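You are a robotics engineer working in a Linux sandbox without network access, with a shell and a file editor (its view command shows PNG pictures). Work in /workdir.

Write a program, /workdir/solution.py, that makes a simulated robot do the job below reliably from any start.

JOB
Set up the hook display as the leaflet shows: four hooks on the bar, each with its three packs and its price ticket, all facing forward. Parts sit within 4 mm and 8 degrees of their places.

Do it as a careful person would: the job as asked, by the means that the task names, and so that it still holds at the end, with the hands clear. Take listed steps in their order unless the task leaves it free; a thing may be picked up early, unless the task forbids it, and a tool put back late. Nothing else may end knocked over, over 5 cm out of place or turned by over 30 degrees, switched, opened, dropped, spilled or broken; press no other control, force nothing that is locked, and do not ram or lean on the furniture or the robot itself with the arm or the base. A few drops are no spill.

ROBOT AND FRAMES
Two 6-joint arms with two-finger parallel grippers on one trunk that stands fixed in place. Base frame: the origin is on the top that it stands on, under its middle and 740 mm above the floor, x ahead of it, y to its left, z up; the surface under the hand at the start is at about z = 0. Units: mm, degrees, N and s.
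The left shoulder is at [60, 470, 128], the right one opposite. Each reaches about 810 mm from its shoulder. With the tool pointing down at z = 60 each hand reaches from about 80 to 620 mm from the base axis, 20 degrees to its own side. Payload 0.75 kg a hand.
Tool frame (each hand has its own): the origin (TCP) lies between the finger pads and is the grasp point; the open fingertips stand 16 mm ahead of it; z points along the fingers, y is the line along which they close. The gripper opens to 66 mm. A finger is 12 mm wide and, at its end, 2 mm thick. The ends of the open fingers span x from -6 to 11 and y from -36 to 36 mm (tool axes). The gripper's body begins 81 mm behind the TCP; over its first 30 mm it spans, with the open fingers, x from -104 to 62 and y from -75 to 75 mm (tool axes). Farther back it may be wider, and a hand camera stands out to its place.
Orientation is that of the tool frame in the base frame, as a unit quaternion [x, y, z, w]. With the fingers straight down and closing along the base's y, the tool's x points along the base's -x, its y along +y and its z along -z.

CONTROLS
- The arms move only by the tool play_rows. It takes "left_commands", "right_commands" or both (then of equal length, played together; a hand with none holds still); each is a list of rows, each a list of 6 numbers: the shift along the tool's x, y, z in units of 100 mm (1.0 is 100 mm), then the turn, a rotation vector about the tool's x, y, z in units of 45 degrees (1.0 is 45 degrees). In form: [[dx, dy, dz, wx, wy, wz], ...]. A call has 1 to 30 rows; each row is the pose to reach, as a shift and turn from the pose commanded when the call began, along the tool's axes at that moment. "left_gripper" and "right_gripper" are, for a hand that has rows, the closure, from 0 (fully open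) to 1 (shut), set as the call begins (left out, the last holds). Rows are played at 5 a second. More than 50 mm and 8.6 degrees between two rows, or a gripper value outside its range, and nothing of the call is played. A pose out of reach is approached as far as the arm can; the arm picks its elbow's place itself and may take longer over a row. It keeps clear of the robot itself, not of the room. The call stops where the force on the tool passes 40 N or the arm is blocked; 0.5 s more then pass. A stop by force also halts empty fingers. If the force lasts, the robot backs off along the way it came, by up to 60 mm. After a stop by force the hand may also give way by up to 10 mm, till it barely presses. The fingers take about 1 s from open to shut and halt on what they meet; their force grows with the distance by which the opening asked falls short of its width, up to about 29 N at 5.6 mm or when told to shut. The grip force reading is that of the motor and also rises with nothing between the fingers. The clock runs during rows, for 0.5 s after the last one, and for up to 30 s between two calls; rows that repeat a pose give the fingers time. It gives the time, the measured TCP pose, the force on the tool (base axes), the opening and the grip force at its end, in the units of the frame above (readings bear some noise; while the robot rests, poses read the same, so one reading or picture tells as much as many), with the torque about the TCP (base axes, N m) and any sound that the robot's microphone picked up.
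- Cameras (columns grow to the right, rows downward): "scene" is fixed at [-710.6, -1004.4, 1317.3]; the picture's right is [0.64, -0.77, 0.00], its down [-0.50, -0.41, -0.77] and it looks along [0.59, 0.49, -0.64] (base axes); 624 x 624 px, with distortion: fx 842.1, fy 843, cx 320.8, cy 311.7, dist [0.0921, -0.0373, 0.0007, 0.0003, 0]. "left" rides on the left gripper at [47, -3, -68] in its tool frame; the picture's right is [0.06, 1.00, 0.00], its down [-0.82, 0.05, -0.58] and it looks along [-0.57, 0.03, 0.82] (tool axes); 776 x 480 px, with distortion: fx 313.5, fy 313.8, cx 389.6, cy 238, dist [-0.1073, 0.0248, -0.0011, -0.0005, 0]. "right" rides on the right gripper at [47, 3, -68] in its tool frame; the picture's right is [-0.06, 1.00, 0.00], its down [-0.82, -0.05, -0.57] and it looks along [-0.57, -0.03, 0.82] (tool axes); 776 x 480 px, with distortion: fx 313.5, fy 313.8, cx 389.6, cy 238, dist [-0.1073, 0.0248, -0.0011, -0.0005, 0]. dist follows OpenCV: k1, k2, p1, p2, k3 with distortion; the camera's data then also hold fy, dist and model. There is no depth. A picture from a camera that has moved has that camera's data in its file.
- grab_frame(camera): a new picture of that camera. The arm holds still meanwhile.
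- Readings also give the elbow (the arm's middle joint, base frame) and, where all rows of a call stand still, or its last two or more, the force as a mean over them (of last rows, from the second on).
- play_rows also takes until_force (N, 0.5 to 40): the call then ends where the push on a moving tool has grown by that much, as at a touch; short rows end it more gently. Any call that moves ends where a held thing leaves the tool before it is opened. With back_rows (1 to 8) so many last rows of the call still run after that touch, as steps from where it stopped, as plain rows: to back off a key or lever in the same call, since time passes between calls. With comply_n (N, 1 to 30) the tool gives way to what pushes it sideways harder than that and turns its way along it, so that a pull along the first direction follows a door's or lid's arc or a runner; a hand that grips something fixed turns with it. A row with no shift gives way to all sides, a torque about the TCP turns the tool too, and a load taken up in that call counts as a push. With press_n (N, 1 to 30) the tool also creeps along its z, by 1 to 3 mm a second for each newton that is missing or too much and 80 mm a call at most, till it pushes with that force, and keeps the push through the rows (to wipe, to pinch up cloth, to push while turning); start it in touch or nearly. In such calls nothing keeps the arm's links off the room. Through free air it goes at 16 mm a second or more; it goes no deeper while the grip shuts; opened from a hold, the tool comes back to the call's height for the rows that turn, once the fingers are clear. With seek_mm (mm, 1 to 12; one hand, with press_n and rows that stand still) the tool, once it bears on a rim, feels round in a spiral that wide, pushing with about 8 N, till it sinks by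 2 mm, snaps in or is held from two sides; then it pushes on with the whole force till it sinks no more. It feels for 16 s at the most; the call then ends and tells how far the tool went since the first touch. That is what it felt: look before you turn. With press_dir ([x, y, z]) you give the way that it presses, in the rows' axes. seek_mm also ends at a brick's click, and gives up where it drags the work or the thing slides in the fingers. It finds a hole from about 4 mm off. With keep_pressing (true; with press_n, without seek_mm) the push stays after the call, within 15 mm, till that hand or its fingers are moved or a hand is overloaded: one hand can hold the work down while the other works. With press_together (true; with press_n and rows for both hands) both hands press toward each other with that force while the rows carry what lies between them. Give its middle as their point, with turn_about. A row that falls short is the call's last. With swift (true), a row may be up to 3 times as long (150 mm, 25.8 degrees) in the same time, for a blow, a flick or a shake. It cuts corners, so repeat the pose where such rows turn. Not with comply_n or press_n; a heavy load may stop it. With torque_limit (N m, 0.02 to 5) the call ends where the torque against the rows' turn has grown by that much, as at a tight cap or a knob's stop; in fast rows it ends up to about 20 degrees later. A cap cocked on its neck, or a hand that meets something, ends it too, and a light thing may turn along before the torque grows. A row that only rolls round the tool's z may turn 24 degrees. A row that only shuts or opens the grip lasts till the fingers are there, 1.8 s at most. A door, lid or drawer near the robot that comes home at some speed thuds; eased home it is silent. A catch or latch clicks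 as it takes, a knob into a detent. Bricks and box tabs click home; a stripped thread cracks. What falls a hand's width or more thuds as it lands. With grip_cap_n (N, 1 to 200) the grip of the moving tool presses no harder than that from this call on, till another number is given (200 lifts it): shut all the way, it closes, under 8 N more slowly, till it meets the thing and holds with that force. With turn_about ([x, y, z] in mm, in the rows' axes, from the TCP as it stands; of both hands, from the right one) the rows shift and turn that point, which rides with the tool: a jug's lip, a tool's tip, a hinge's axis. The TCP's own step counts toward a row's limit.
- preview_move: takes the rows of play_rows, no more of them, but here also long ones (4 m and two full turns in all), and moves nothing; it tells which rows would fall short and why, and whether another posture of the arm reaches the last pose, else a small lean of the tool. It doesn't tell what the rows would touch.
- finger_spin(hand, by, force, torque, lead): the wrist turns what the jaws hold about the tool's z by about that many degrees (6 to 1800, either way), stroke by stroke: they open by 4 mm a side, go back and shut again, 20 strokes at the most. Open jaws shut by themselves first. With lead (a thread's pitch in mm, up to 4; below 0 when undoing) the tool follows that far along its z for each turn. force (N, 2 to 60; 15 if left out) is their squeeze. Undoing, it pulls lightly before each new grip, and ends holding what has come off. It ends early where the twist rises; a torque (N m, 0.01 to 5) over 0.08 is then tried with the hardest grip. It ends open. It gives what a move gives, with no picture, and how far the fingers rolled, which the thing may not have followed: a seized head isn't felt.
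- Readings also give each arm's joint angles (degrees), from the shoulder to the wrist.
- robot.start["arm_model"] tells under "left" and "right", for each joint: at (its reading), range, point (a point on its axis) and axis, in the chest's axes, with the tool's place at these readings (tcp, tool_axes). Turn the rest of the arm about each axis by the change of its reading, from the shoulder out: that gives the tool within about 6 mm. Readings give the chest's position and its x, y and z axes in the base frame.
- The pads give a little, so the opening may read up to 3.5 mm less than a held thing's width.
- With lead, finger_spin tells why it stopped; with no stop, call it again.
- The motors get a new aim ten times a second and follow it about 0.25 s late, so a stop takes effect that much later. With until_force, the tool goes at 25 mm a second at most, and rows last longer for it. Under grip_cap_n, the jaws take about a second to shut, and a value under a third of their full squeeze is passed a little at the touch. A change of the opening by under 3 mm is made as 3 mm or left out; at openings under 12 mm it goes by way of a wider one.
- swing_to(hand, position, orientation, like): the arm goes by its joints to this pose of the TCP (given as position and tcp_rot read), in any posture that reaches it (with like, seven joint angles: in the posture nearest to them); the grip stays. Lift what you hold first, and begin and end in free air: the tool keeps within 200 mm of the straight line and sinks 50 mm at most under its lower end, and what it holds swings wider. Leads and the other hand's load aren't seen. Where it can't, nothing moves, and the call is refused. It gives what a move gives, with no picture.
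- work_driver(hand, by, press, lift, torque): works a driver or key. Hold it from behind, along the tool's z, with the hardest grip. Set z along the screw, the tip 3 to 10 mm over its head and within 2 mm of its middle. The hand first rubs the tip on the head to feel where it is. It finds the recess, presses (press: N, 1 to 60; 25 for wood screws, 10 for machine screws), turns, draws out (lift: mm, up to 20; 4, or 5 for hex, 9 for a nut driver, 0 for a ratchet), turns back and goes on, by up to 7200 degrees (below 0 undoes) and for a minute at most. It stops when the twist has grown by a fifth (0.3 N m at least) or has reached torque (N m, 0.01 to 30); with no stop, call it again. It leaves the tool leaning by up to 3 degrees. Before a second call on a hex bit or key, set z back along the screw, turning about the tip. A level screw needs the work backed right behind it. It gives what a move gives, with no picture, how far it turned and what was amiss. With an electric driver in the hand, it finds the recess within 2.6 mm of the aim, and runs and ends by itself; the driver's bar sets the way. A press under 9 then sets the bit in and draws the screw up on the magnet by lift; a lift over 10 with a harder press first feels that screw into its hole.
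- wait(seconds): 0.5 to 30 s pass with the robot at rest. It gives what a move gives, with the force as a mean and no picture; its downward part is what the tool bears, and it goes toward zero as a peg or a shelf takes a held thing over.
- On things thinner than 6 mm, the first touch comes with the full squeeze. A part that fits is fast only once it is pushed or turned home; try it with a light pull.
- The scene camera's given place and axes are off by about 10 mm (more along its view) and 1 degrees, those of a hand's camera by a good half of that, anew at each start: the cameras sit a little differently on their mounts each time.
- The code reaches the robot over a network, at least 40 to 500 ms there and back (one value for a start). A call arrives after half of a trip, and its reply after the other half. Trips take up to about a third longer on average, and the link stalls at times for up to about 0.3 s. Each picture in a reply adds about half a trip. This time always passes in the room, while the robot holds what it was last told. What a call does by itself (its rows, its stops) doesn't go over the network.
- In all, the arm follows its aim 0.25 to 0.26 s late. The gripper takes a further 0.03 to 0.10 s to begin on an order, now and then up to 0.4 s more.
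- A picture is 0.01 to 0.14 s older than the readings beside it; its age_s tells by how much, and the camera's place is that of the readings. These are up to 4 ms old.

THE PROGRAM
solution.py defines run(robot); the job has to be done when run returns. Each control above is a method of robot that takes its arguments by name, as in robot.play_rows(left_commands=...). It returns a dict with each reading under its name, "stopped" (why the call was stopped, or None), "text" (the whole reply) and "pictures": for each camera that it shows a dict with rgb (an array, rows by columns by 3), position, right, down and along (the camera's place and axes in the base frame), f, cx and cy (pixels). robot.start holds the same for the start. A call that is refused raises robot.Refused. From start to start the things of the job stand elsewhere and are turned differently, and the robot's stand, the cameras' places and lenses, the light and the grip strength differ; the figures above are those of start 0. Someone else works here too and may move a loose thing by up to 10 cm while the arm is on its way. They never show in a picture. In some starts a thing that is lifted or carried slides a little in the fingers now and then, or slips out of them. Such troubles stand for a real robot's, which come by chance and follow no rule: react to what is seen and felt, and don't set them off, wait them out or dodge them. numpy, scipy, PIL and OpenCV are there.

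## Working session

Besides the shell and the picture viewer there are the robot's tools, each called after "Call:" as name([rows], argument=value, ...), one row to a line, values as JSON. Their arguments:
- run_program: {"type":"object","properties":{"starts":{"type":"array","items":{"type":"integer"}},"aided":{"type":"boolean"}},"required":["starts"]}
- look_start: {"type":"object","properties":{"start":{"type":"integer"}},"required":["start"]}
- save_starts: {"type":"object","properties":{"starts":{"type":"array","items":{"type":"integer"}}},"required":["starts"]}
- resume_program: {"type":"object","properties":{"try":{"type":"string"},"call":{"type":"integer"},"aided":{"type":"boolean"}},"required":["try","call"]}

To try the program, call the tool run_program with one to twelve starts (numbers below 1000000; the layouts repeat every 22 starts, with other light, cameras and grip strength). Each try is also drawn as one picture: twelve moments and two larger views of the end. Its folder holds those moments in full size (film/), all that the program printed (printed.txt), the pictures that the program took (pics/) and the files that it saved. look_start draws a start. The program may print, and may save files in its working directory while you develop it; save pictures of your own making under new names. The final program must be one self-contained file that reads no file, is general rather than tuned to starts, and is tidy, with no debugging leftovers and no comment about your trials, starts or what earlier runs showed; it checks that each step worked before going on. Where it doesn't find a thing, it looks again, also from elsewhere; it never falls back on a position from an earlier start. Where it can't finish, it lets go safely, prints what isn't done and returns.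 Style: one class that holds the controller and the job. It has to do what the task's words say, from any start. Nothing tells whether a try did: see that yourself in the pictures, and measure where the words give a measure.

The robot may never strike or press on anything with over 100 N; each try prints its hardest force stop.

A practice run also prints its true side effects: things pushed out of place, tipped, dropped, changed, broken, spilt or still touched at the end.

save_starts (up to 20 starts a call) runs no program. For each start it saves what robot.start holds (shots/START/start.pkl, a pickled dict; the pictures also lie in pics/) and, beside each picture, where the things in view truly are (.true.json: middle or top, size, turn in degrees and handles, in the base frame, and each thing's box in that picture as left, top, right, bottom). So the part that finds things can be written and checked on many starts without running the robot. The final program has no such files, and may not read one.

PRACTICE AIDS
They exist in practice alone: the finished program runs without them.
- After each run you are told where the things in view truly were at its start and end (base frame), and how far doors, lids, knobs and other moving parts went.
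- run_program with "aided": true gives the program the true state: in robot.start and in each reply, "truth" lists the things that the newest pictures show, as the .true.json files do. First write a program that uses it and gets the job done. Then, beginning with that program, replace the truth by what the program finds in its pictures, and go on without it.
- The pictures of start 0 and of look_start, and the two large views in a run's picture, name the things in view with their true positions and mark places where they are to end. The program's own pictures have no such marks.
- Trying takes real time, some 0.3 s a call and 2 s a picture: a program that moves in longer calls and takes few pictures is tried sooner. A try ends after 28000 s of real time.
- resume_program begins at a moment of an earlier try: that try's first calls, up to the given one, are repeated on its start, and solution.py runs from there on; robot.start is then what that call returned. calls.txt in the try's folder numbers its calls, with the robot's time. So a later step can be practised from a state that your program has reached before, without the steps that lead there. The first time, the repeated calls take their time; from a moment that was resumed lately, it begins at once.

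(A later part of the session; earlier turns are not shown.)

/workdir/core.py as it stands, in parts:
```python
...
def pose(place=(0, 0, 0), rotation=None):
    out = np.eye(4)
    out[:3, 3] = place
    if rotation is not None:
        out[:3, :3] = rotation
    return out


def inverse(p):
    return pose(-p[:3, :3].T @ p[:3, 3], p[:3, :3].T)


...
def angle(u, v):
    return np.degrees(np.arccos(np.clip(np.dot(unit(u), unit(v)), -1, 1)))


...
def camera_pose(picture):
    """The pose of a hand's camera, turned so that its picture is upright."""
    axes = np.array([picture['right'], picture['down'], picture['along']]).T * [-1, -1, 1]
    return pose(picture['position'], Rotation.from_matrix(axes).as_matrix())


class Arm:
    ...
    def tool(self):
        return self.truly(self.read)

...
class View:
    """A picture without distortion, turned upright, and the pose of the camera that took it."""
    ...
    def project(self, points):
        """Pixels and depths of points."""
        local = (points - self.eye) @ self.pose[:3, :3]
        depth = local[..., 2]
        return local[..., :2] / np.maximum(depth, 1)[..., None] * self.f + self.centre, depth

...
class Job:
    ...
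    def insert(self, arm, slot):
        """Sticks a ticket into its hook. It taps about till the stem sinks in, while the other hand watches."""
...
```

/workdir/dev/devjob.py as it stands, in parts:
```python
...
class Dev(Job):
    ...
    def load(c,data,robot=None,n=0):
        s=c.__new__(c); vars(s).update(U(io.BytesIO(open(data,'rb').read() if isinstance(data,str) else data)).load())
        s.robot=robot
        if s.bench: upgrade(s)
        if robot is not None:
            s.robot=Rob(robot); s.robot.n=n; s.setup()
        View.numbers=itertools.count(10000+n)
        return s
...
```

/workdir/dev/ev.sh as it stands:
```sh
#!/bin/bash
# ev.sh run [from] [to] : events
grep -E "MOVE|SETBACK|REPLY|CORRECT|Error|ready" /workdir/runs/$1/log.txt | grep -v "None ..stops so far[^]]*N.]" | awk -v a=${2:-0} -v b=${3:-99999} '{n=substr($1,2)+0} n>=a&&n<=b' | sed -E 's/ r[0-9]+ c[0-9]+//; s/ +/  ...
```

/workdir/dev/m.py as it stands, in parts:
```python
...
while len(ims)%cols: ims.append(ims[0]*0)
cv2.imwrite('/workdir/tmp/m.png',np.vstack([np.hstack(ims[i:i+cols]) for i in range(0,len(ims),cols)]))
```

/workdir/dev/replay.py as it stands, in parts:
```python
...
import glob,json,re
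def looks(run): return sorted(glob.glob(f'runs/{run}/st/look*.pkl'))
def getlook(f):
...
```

View /workdir/runs/024_start11/film.png

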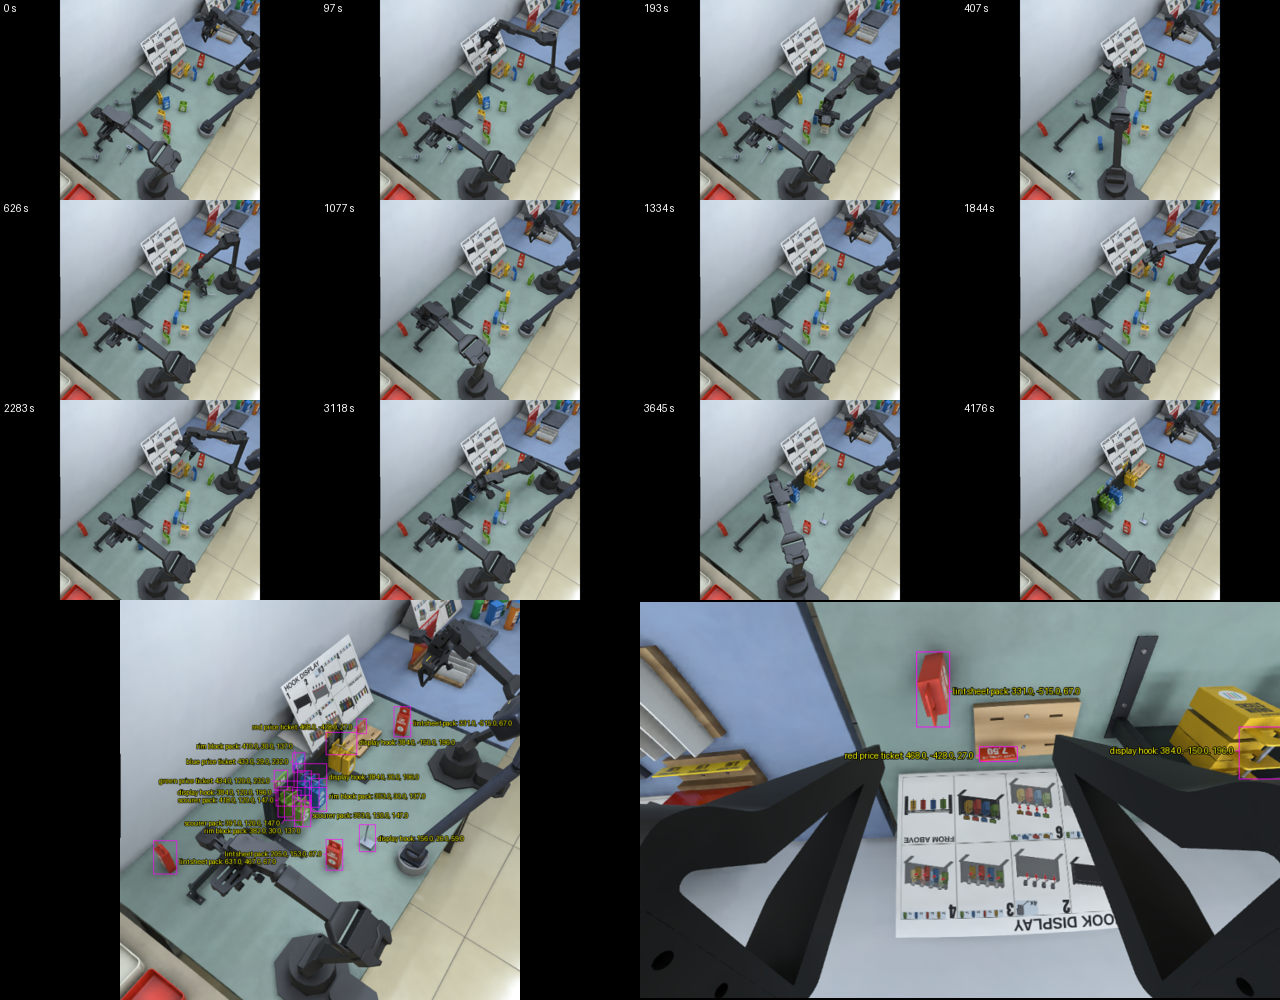

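```bash
cd /workdir && cat > tmp/nb.py <<'E'
import sys; sys.path.insert(0,'dev')
from devjob import *
import glob
out=[]
for run,side in (('024_start11',1),('024_start3',1),('024_start7',1),('024_start11',-1),('024_start3',-1),('024_start10',-1)):
    best=[]
    for f in sorted(glob.glob(f'runs/{run}/st/look*.pkl'))[4:170]:
        name,pic,st,T=pickle.load(open(f,'rb'))
        if len(best)==0: o=Dev.load(st).bench.origin
        p=o+[-120,side*760,30]; c=camera_pose(pic); d=p-c[:3,3]
        best.append((angle(d,c[:3,2]+.2*c[:3,1])+np.linalg.norm(d)/20,f))
    name,pic,st,T=pickle.load(open(min(best)[1],'rb')); j=Dev.load(st); a=j.arms[name=='right']
    pic['rgb']=cv2.imdecode(pic['rgb'],1); v=View(pic); a.read=v.pose@inverse(a.stated_mount); v.pose=a.tool@a.mount
    im=np.ascontiguousarray(v.rgb[...,::-1])
    for y,z,c in ((650,0,(0,255,0)),(700,0,(0,255,255)),(750,0,(0,0,255))):
        P,d=v.project(np.array([o+[x,side*y,z] for x in range(-500,301,50)]))
        for p in P[d>20]: cv2.circle(im,tuple(int(k) for k in p),3,c,-1)
    cv2.putText(im,f'{run} eye {(v.eye-o).round()}',(5,25),0,.8,(0,255,255),2)
    out.append(cv2.resize(im,None,fx=.7,fy=.7))
cv2.imwrite('tmp/m.png',np.vstack([np.hstack(out[:3]),np.hstack(out[3:])]))
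E
python tmp/nb.py; du -sh runs; df -h . | tail -1
```

```text
5.9G	runs
/dev/vda        252G  7.4G   74G  10% /
```

View /workdir/tmp/m.png

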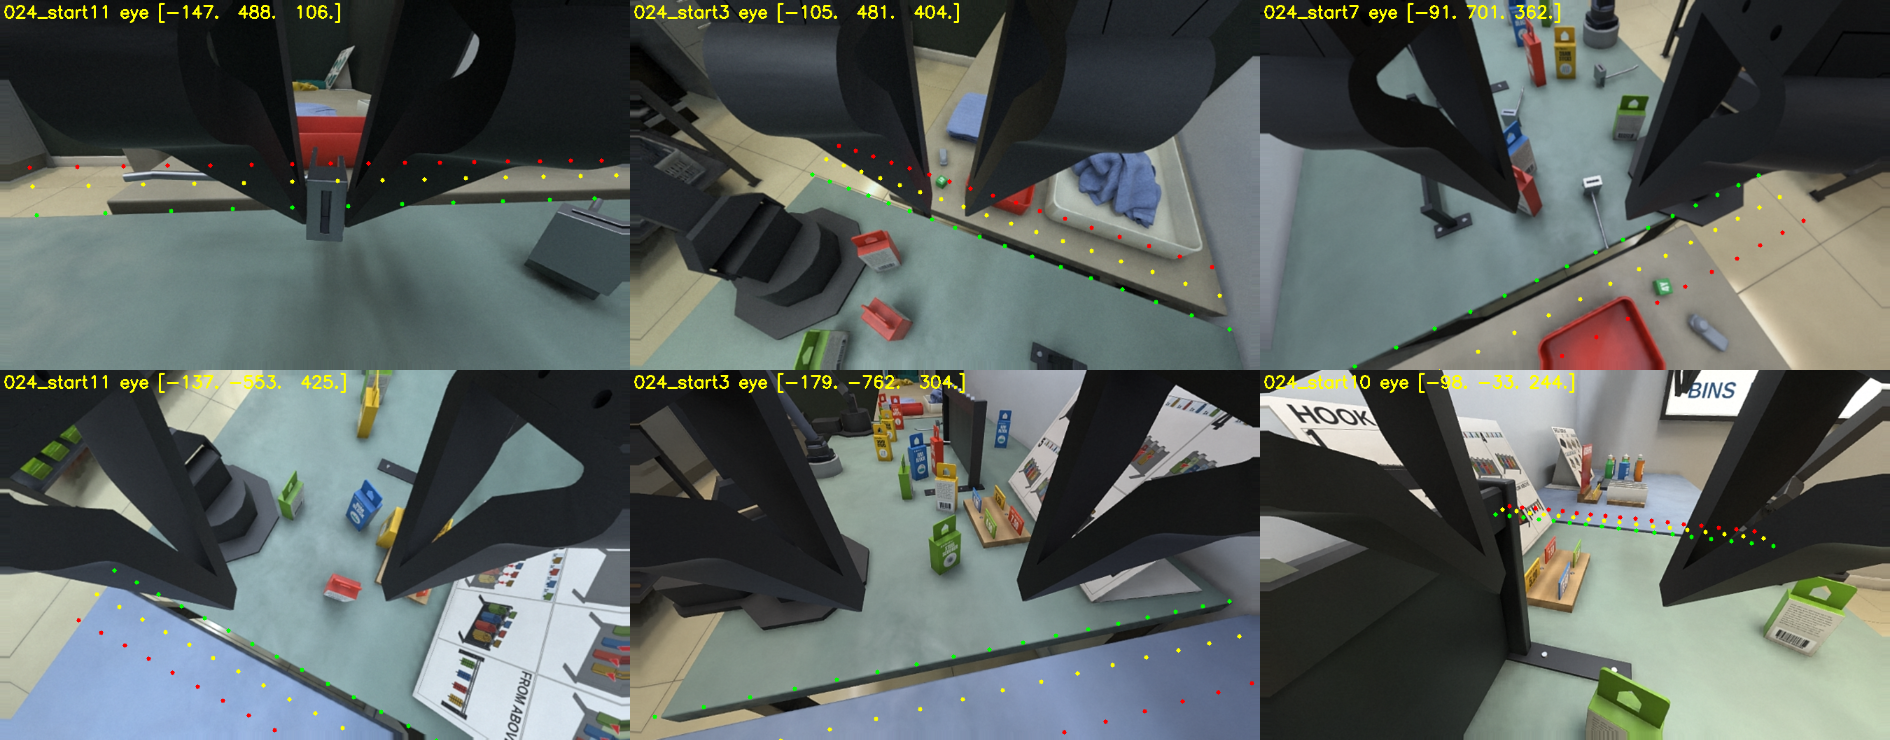

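```bash
cd /workdir && dev/ev.sh 024_start11 164 | grep -v "pack [123] cost [01]" | grep -v REPLY | sed 's/ plan.*//' | cut -c1-125 | head -62
```

```text
[164 t374] MOVE left hook [314 437 23 ] -> hook 2 cost 2.8 a [0.6 0. -0.8] c [0. 1. 0.]
[192 t420] CORRECT hook 1 [0.3 1.2 -1.7 -0. -1.7 -0.4]
[195 t424] CORRECTED hook 1 [0.4 0.3 -1.7 -0. -1.5 -0.1] | true display hook [385, 120, 197] yaw -90 tilt 1
[195 t424] MOVE left hook [580 139 23] -> [131 -115 31] cost 4.4 a [0. -0.5 -0.9] c [1. 0. 0.]
[215 t456] MOVE right hook [82 -122 14] -> hook 4 cost 2.6 a [0.1 0. -1. ] c [0. 1. 0.]
[241 t499] MOVE left hook [257 576 14] -> [131 -224 31] cost 9.8 a [0. -0.7 -0.7] c [1. 0. 0.]
[263 t539] MOVE right hook [82 -222 14] -> hook 3 cost 5.5 a [0.4 0. -0.9] c [0. 1. 0.]
[276 t566] SETBACK a hook slipped out of the right hand
[284 t587] MOVE right hook [247 -217 12] -> [172 -241 15 ] cost 9.5 a [-0.5 0.8 0.4] c [0. -0.5 0.9]
[304 t632] MOVE right hook [132 -270 14 ] -> [122 -144 31] cost 5.4 a [0. 0.7 -0.7] c [-1. -0. -0.]
[316 t657] SETBACK a hook slipped out of the right hand
[320 t666] MOVE right yellow pack [242 -142 56] -> [232 -148 81] cost 0.8 a [0.3 0. -1. ] c [0. 1. 0.]
[338 t699] MOVE left hook [137 19 13 ] -> [180 24 253] HANDOVER cost 6.6 a [-0.5 0. 0.9] c [-0. 1. -0.]
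[351 t730] SETBACK a hook slipped out of the left hand
[429 t980] NO MOVE for ['hook 3'] missing ['hook']
[518 t1274] NO MOVE for ['hook 3'] missing ['hook']
[609 t1577] NO MOVE for ['hook 3'] missing ['hook']
[707 t1907] NO MOVE for ['hook 3'] missing ['hook']
[797 t2221] NO MOVE for ['hook 3'] missing ['hook']
[893 t2540] NO MOVE for ['hook 3'] missing ['hook']
[941 t2700] MOVE right hook [540 -253 16] -> [230 -239 31] cost 7.1 a [-0.3 -0. -1. ] c [0.9 0.3 -0.3]
[952 t2732] SETBACK the fingers missed a hook
[952 t2732] MOVE right hook [540 -256 16] -> [256 -246 31] cost 7.4 a [-0.3 -0. -1. ] c [0.9 0.3 -0.3]
[965 t2759] SETBACK the fingers missed a hook
[965 t2759] MOVE right hook [540 -257 17] -> [230 -283 31] cost 8.2 a [-0.1 -0. -1. ] c [0.9 0.5 -0.1]
[977 t2783] SETBACK the fingers missed a hook
[977 t2783] MOVE right hook [540 -259 17] -> [180 -258 31] cost 8.7 a [-0.3 -0. -1. ] c [0.9 0.3 -0.3]
[988 t2803] SETBACK the fingers missed a hook
[988 t2803] MOVE right hook [541 -257 17 ] -> [231 -245 31] cost 9.5 a [-0.3 -0. -1. ] c [0.9 0.3 -0.3]
[999 t2824] SETBACK a hook does not show clearly
[1047 t2990] CORRECT hook 4 [-0.3 2.1 -1.6 0. -1.7 -0.1]
[1051 t3001] CORRECTED hook 4 [-0.3 0.3 -1.7 0.4 -1.5 0.3] | true display hook [384, -150, 196] yaw -90 tilt 2
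[1233 t3491] SETBACK a blue pack slipped out of the left hand
[1243 t3534] SETBACK the left arm stopped: stopped in row 13 (left hand): the held thing left the tool
[1255 t3572] MOVE left blue pack [376 244 12] -> [332 401 91] cost 2.7 a [-1. 0. -0.3] c [-0. -1. -0.]
[1298 t3692] CORRECT green pack 2 [10 0.5 -2.3 0.5 0.1 -10 ]
[1298 t3692] CORRECTED green pack 2 [10 0.5 -2.3 0.5 0.1 -10 ] | true scourer pack [391, 120, 147] yaw -100 tilt 0
[1298 t3692] CORRECT green pack 2 [10 0.5 -2.3 0.5 0.1 -10 ]
[1298 t3692] CORRECTED green pack 2 [10 0.5 -2.3 0.5 0.1 -10 ] | true scourer pack [391, 120, 147] yaw -100 tilt 0
[1298 t3692] CORRECT green pack 2 [10 0.5 -2.3 0.5 0.1 -10 ]
[1298 t3692] CORRECTED green pack 2 [10 0.5 -2.3 0.5 0.1 -10 ] | true scourer pack [391, 120, 147] yaw -100 tilt 0
[1298 t3692] MOVE right green pack [181 -400 51] -> [107 -98 71] cost 1.5 a [-0.3 0. -1. ] c [0. 1. 0.]
[1344 t3800] MOVE right yellow ticket [470 -335 27 ] -> yellow ticket cost 1.1 a [0. 0.2 -1. ] c [1. 0. 0.]
[1414 t3924] MOVE right blue ticket [413 -335 27] -> [236 20 213] HANDOVER cost 3.6 a [0. 0.3 -0.9] c [1. 0. 0.]
[1439 t3988] MOVE left blue ticket [239 18 221] -> blue ticket cost 0.4 a [0. -0.6 -0.8] c [1. 0. 0.]
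[1461 t4027] MOVE right green ticket [414 -431 26] -> [195 -32 201] HANDOVER cost 2.8 a [0. 0.2 -1. ] c [1. 0. 0.]
[1491 t4099] MOVE left green ticket [192 -35 207] -> green ticket cost 0.0 a [-0. -0.8 -0.7] c [1. -0. -0.]
```

```bash
cd /workdir && dev/ev.sh 024_start10 | grep -E "CORRECT|ticket" | sed 's/ plan.*//' | cut -c1-140;  grep -E "FINAL green pack|PUT green pack" runs/024_start10/log.txt | cut -c1-180
```

```text
[462 t936] CORRECT red pack 2 [-2.1 1.2 -1.9 1.1 0.7 0.1]
[466 t945] CORRECTED red pack 2 [-2.1 1.2 -1.9 1.1 0.7 0.1] | true lint sheet pack [381, 40, 132] yaw -90 tilt 0
[466 t945] CORRECT red pack 2 [-2.1 1.2 -1.9 1.1 0.7 0.1]
[469 t949] CORRECTED red pack 2 [-2.1 1.2 -1.9 1.1 0.7 0.1] | true lint sheet pack [381, 40, 132] yaw -90 tilt 0
[469 t949] CORRECT red pack 2 [-2.1 1.2 -1.9 1.1 0.7 0.1]
[472 t952] CORRECTED red pack 2 [-2.1 1.2 -1.9 1.1 0.7 0.1] | true lint sheet pack [381, 40, 132] yaw -90 tilt 0
[472 t952] CORRECT blue pack 3 [-1.3 0.3 -3.1 -0. 0. -0. ]
[484 t971] CORRECTED blue pack 3 [0. 0.2 -3.2 0.2 -0. 0.1] | true rim block pack [354, 130, 137] yaw -90 tilt 0
[504 t1014] CORRECT red pack 3 [1.9 1. -2.4 0.4 -0.3 0.3]
[507 t1018] CORRECTED red pack 3 [0.5 0.1 -2.3 -0.3 -0.7 -0.1] | true lint sheet pack [355, 40, 132] yaw -90 tilt 0
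[507 t1018] CORRECT yellow pack 3 [1.4 -1.9 -3. -0.1 0. -0.5]
[510 t1023] CORRECTED yellow pack 3 [-0.6 -0.4 -2. -0.1 -0.2 -0. ] | true display hook [384, -50, 196] yaw -90 tilt 2
[547 t1089] MOVE right yellow ticket [471 -231 26] -> yellow ticket cost 1.4 a [0. 0.5 -0.9] c [1. 0. 0.]
[575 t1132] MOVE right red ticket [471 -327 26] -> red ticket cost 3.1 a [0. 0.8 -0.6] c [1. 0. 0.]
[604 t1177] MOVE right green ticket [415 -328 26] -> [191 -57 223] HANDOVER cost 2.1 a [0. 0.8 -0.6] c [1. 0. 0.]
[627 t1218] MOVE left green ticket [187 -57 233] -> green ticket cost 0.0 a [0. -0.3 -0.9] c [1. 0. 0.]
[657 t1263] CORRECT hook 1 [-0.2 -4.8 -1.7 0. -1.9 0. ]
[675 t1291] CORRECTED hook 1 [-0.4 0.4 -1.8 0.1 -2.2 0.2] | true display hook [384, 221, 196] yaw -90 tilt 2
[675 t1291] CORRECT green pack 1 [5.3 -0.6 -2.7 -0.2 0.3 0.1]
[679 t1299] CORRECTED green pack 1 [5.3 -0.6 -2.7 -0.2 0.3 0.1] | true scourer pack [416, 221, 147] yaw -90 tilt 0
[679 t1299] CORRECT hook 1 [0.2 1.4 -1.6 -0.1 -2. -0.2]
[692 t1320] CORRECTED hook 1 [-0.3 -0.6 -1.7 -0. -1.6 -0.1] | true display hook [384, 219, 196] yaw -90 tilt 2
[692 t1320] CORRECT green pack 1 [7.1 -0. -1.2 -0.1 -0.3 -0.2]
[692 t1320] CORRECTED green pack 1 [7.1 -0. -1.2 -0.1 -0.3 -0.2] | true scourer pack [419, 219, 147] yaw -90 tilt 0
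[692 t1320] CORRECT green pack 1 [7.1 -0. -1.2 -0.1 -0.3 -0.2]
[692 t1320] CORRECTED green pack 1 [7.1 -0. -1.2 -0.1 -0.3 -0.2] | true scourer pack [419, 219, 147] yaw -90 tilt 0
[692 t1320] CORRECT green pack 2 [10 0. -2.5 0.2 0. -0.1]
[704 t1341] CORRECTED green pack 2 [-0.1 -0.7 -0.2 -0. -0.2 -0. ] | true scourer pack [383, 219, 147] yaw -90 tilt 2
[704 t1341] MOVE right blue ticket [415 -230 26] -> [197 59 244] HANDOVER cost 2.1 a [0. 0.8 -0.6] c [1. 0. 0.]
[727 t1382] MOVE left blue ticket [196 61 254] -> blue ticket cost 0.0 a [0. -0.3 -0.9] c [1. 0. 0.]
[134 t331 r431 c79]   PUT green pack [131.5 205.4  51.8] err [-1.6 -1.  -0.2  0.1 -0.3 -0.5] seen True | true scourer pack [128.0, 205.0, 52.0] yaw -104.0 tilt 0
[319 t670 r855 c107]   PUT green pack [413.5 220.6 146.3] err [ 0.5 -0.8 -1.  -0.7 -0.3  0.1] seen True | true scourer pack [410.0, 219.0, 147.0] yaw -90.0 tilt 0
[402 t820 r1026 c118]   PUT green pack [385.5 220.8 146.4] err [ 0.5 -0.6 -1.8 -0.6 -0.2  0.3] seen True | true scourer pack [382.0, 220.0, 147.0] yaw -90.0 tilt 1
[525 t1049 r1281 c138]   PUT green pack [105.8 -94.4  51.4] err [-2.3 -0.9 -0.6  0.1 -0.  -0.4] seen True | true scourer pack [104.0, -96.0, 52.0] yaw -120.0 tilt 0
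[547 t1089 r1326 c140]   PUT green pack [355.7 221.1 146.4] err [-1.2 -0.3 -2.8  0.2 -0.1 -0.1] seen True | true scourer pack [352.0, 219.0, 147.0] yaw -90.0 tilt 0
[750 t1426 r1791 c172] FINAL green pack 1 [ 7.1 -0.  -1.2 -0.1 -0.3 -0.2] False
[750 t1426 r1791 c172] FINAL green pack 2 [-0.1 -0.2  0.1  2.4  0.1  2.3] True
[750 t1426 r1791 c172] FINAL green pack 3 [ 1.  -0.1 -2.1 -0.2  5.3 -0.3] True
```

```bash
cd /workdir && ls && ls src dev && wc -l src/*.py dev/*.py && cat dev/build.sh && cat dev/stub.py
```

```text
__pycache__
core.py
crop.py
dev
old
pics
runs
shots
solution.py
src
src_v1
src_v2
start0
tmp
dev:
__pycache__
acc.py
an1.py
an2.py
an3.py
an4.py
an5.py
build.sh
cal.py
cmp.py
col.py
devjob.py
dry.py
ev.sh
fing.py
hand.py
hand2.py
hand3.py
hand4.py
hard.py
hookfit.py
inhand.py
lg.sh
lib.py
m.py
mont.py
off1.py
opt.py
opt2.py
par.sh
plot.py
plotall.py
rect.py
replay.py
see.py
shapes.py
st.py
st2.py
st3.py
stub.py
sub.py
tick.py
why.py

src:
a_geometry.py
b_arm.py
b_things.py
c_vision.py
d_bench.py
e_plan.py
f_job.py
   276 src/a_geometry.py
   177 src/b_arm.py
   346 src/b_things.py
   375 src/c_vision.py
   384 src/d_bench.py
   218 src/e_plan.py
   733 src/f_job.py
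    26 dev/acc.py
    33 dev/an1.py
    41 dev/an2.py
    11 dev/an3.py
    15 dev/an4.py
    22 dev/an5.py
    63 dev/cal.py
     4 dev/cmp.py
    19 dev/col.py
   136 dev/devjob.py
    43 dev/dry.py
    47 dev/fing.py
    13 dev/hand.py
    17 dev/hand2.py
    16 dev/hand3.py
     7 dev/hand4.py
    29 dev/hard.py
    22 dev/hookfit.py
    26 dev/inhand.py
    41 dev/lib.py
     6 dev/m.py
     9 dev/mont.py
    24 dev/off1.py
    12 dev/opt.py
    27 dev/opt2.py
    14 dev/plot.py
     5 dev/plotall.py
    27 dev/rect.py
    51 dev/replay.py
    16 dev/see.py
    51 dev/shapes.py
    34 dev/st.py
    16 dev/st2.py
    39 dev/st3.py
     7 dev/stub.py
     8 dev/sub.py
    22 dev/tick.py
    27 dev/why.py
  3535 total
#!/bin/bash
cd /workdir; cat src/*.py > core.py
import sys; sys.path.insert(0,'/workdir/dev')
from devjob import *
def run(robot):
    j=Dev(robot)
    try: j.run()
    except Exception:
        j.log(traceback.format_exc()); print('crash')
```

```bash
cd /workdir && cat dev/devjob.py
```

```text
import sys,os; sys.path.insert(0,'/workdir/dev'); sys.path.insert(0,'/workdir')
os.environ['OPENBLAS_NUM_THREADS']='1'
import core
from core import *
from cal import draw, grid
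import pickle,time,io,traceback
cv2.setNumThreads(1)
np.set_printoptions(suppress=True,linewidth=220,precision=1)
G={}
for k in [HOOKS,*PACKS.values(),*TICKETS.values()]:
    G['k'+str(k)]=k; G['s'+str(k)]=k.shape
for n,v in list(vars(core).items()):
    if isinstance(v,Shape): G.setdefault('g'+n,v)
for n,(sh,*_) in FIXTURES.items(): G['f'+n]=sh
for n,sh in FINGERS.items(): G['F%d'%n]=sh
IDS={id(v):k for k,v in G.items()}
class P(pickle.Pickler):
    def persistent_id(s,o): return IDS.get(id(o))
class U(pickle.Unpickler):
    def persistent_load(s,k): return G[k]
def light(v):
    if v is None: return None
    v=copy.copy(v); v.rgb=v.smooth=v.paint=v.tint=v.valid=None; v._ridges={}; return v
def rest_of(part):
    for k,rest in enumerate(part.kind.rests):
        for twin in (part.pose, part.pose @ HALF_TURN)[:2 if part.kind.colour else 1]:
            if angle(rest[2, :3], twin[2, :3]) < 4.5 and abs(rest[2, 3] - twin[2, 3]) < 8: return k
Bench.rest_of=staticmethod(rest_of)
def upgrade(s):
    s.bench.middle=X*(s.bench.origin[0]-215)
    for a in s.arms:
        a.limits=np.array([[-164,164],[-81.7,78.2],[9,155.7],[-164,164],[14,115],[-164,164.]])
        vars(a).setdefault('away',getattr(s,'busy',None) is a)
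    for x in s.bench.slots: vars(x).setdefault('adjustments',0)
    for p in s.bench.parts:
        for k,v in vars(Part(p.kind,p.pose)).items(): vars(p).setdefault(k,v)
class Rob:
    """counts calls"""
    def __init__(s,r): s.r=r; s.start=r.start; s.n=0; s.last=r.start; s.t=0; s.truth=r.start.get('truth')
    def __getattr__(s,k):
        def f(**kw):
            rep=getattr(s.r,k)(**kw); s.n+=1; s.t=rep.get('t',s.t); s.last=rep
            if rep.get('truth'): s.truth=rep['truth']
            if s.n==3: open('keys.txt','w').write(repr({k:v for k,v in rep.items() if k not in ('pictures','truth')}))
            extra=[l for l in rep.get('text','').split('\n') if any(w in l.lower() for w in ('sound','thud','click','heard','short','stop','fell'))]
            if extra or rep.get('stopped'): open('log.txt','a').write(f'[{s.n} t{s.t:.0f}] REPLY {rep.get("stopped")} {extra}\n')
            return rep
        return f
class Dev(Job):
    def __init__(s,robot):
        Job.__init__(s,Rob(robot)); s.setup()
    def setup(s):
        s.f=open('log.txt','a'); s.t0=time.time(); os.makedirs('ov',exist_ok=True); os.makedirs('st',exist_ok=True)
    def log(s,*a):
        print(f'[{s.robot.n} t{s.robot.t:.0f} r{time.time()-s.t0:.0f} c{time.process_time():.0f}]',*a,file=s.f,flush=True)
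    def state(s):
        views=[a.view for a in s.arms]
        for a in s.arms: a.view=light(a.view)
        b=io.BytesIO(); P(b).dump({k:v for k,v in vars(s).items() if k not in('robot','f','t0','pending')})
        for a,v in zip(s.arms,views): a.view=v
        return b.getvalue()
    def save(s,name): open(f'st/{name}.pkl','wb').write(s.state())
    @classmethod
    def load(c,data,robot=None,n=0):
        s=c.__new__(c); vars(s).update(U(io.BytesIO(open(data,'rb').read() if isinstance(data,str) else data)).load())
        s.robot=robot
        if s.bench: upgrade(s)
        if robot is not None:
            s.robot=Rob(robot); s.robot.n=n; s.setup()
        View.numbers=itertools.count(10000+n)
        return s
    def photograph(s,arm):
        st=s.state()
        v=Job.photograph(s,arm); pic=dict(s.robot.last['pictures'][arm.name])
        pic['rgb']=cv2.imencode('.png',np.ascontiguousarray(pic['rgb']))[1]
        pickle.dump((arm.name,pic,st,s.robot.last.get('truth')),open(f'st/look{s.robot.n:04d}.pkl','wb'))
        return v
    def look(s,arm):
        before=list(s.bench.parts); g=arm.grip.tool if arm.load else None; t=time.process_time(); op=s.other(arm).load and s.other(arm).load.pose
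        v=Job.look(s,arm); B=s.bench
        msg=f'look {arm.name} {time.process_time()-t:.1f}s loc={int(v.located)} {difference(v.pose,v.anchor,v.pivot) if v.located else ""} unseen={B.unseen.sum():.0f}'
        if arm.load: msg+=f' inhand={difference(inverse(arm.grip.tool),inverse(g),g[:3,3])} w={arm.width}'
        o=s.other(arm)
        if o.load: msg+=f' watch={difference(o.load.pose,op,o.load.kind.point)} {o.load.seen==v.number}'
        for p in B.parts:
            if p not in before: msg+=f'\n     + {p.kind} {p.middle} rest={B.rest_of(p)} yaw={bearing(p.pose[:3,0]):.0f}'
        for p in before:
            if p not in B.parts: msg+=f'\n     - {p.kind} {p.middle}'
        s.log(msg)
        bodies=B.things()[:4]+[p for p in B.parts if p is not arm.load]
        im=draw(v,bodies,gain=1.3)
        if arm.load:
            w=copy.copy(v); w.pose=arm.tool@arm.mount; w.riders=v.riders[:3]; im=draw(w,[arm.load],im=im)
        cv2.putText(im,str(s.robot.n),(8,24),0,.8,(0,255,255),2)
        cv2.imwrite(f'ov/{s.robot.n:04d}.jpg',im,[1,88])
        return v
    def settle(s,arm,tool,within,point=(0,0,0)):
        n=s.robot.n; m0=difference(tool,arm.tool,point)
        m=Job.settle(s,arm,tool,within,point)
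        s.log(f'  settle({within}) {m0} -> {difference(tool,arm.tool,point)} in {s.robot.n-n}'); return m
    def carry(s,arm,way,within=None):
        m=Job.carry(s,arm,way,within)
        s.log(f'  carry to {way[-1][:3,3]} miss {m} F={np.array(s.robot.last.get(arm.name+"_contact_force",0))}'); return m
    def lower(s,arm,at,rise):
        m=Job.lower(s,arm,at,rise)
        s.log(f'  lower to {at[:3,3]} +{rise} miss {s.align(arm,at@pose(Z*rise))} F={np.array(s.robot.last.get(arm.name+"_contact_force",0))}'); return m
    def correct(s,slot):
        s.log('CORRECT',slot.name,slot.error()); p=slot.part; Job.correct(s,slot)
        s.log('  CORRECTED',slot.name,slot.filled and slot.error(),s.true_of(p))
    def finish(s):
        Job.finish(s)
        for x in s.bench.slots: s.log('FINAL',x.name,x.filled and x.error(),x.done)
    def next_move(s,slots):
        t=time.process_time(); m=Job.next_move(s,slots)
        if m is None: s.log('NO MOVE for',[x.name for x in slots],'missing',list(map(str,s.bench.missing())))
        else:
            st=m.stations[0]
            s.log(f'MOVE {m.arm.name} {m.part.kind} {m.part.middle} -> {st.slot.name if st.slot else st.way[-1][:3,3]}{" HANDOVER" if st.taking else ""} cost {m.cost:.1f} approach {m.grip.tool[:3,2].round(1)} closing {m.grip.tool[:3,1].round(1)} plan {time.process_time()-t:.1f}s')
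        return m
    def take(s,arm,part,grip):
        Job.take(s,arm,part,grip); s.log('  took',part.kind,'w',arm.width); s.save(f'{s.robot.n:04d}')
    def put(s,arm,station):
        p=arm.load; Job.put(s,arm,station)
        if station.taking: return
        s.log('  PUT',p.kind,p.middle,'err',difference(p.pose,p.slot.nominal if p.slot else station.way[-1],p.shape.middle),'seen',p.seen==arm.view.number,s.true_of(p))
    def true_of(s,p):
        T=s.robot.last.get('truth')
        if not T: return ''
        t=min(T,key=lambda t:np.linalg.norm(t['centre']-p.middle)); return f"| true {t['name']} {t['centre']} yaw {t['yaw']} tilt {t.get('tilt')}"
    def advance(s):
        s.save(f'{s.robot.n:04d}')
        try: return Job.advance(s)
        except Setback as e:
            s.log('SETBACK',e); raise
    def get_ready(s):
        ok=Job.get_ready(s); s.log('ready',ok,s.bench and s.bench.origin,[difference(a.mount,a.stated_mount) for a in s.arms]); return ok
```

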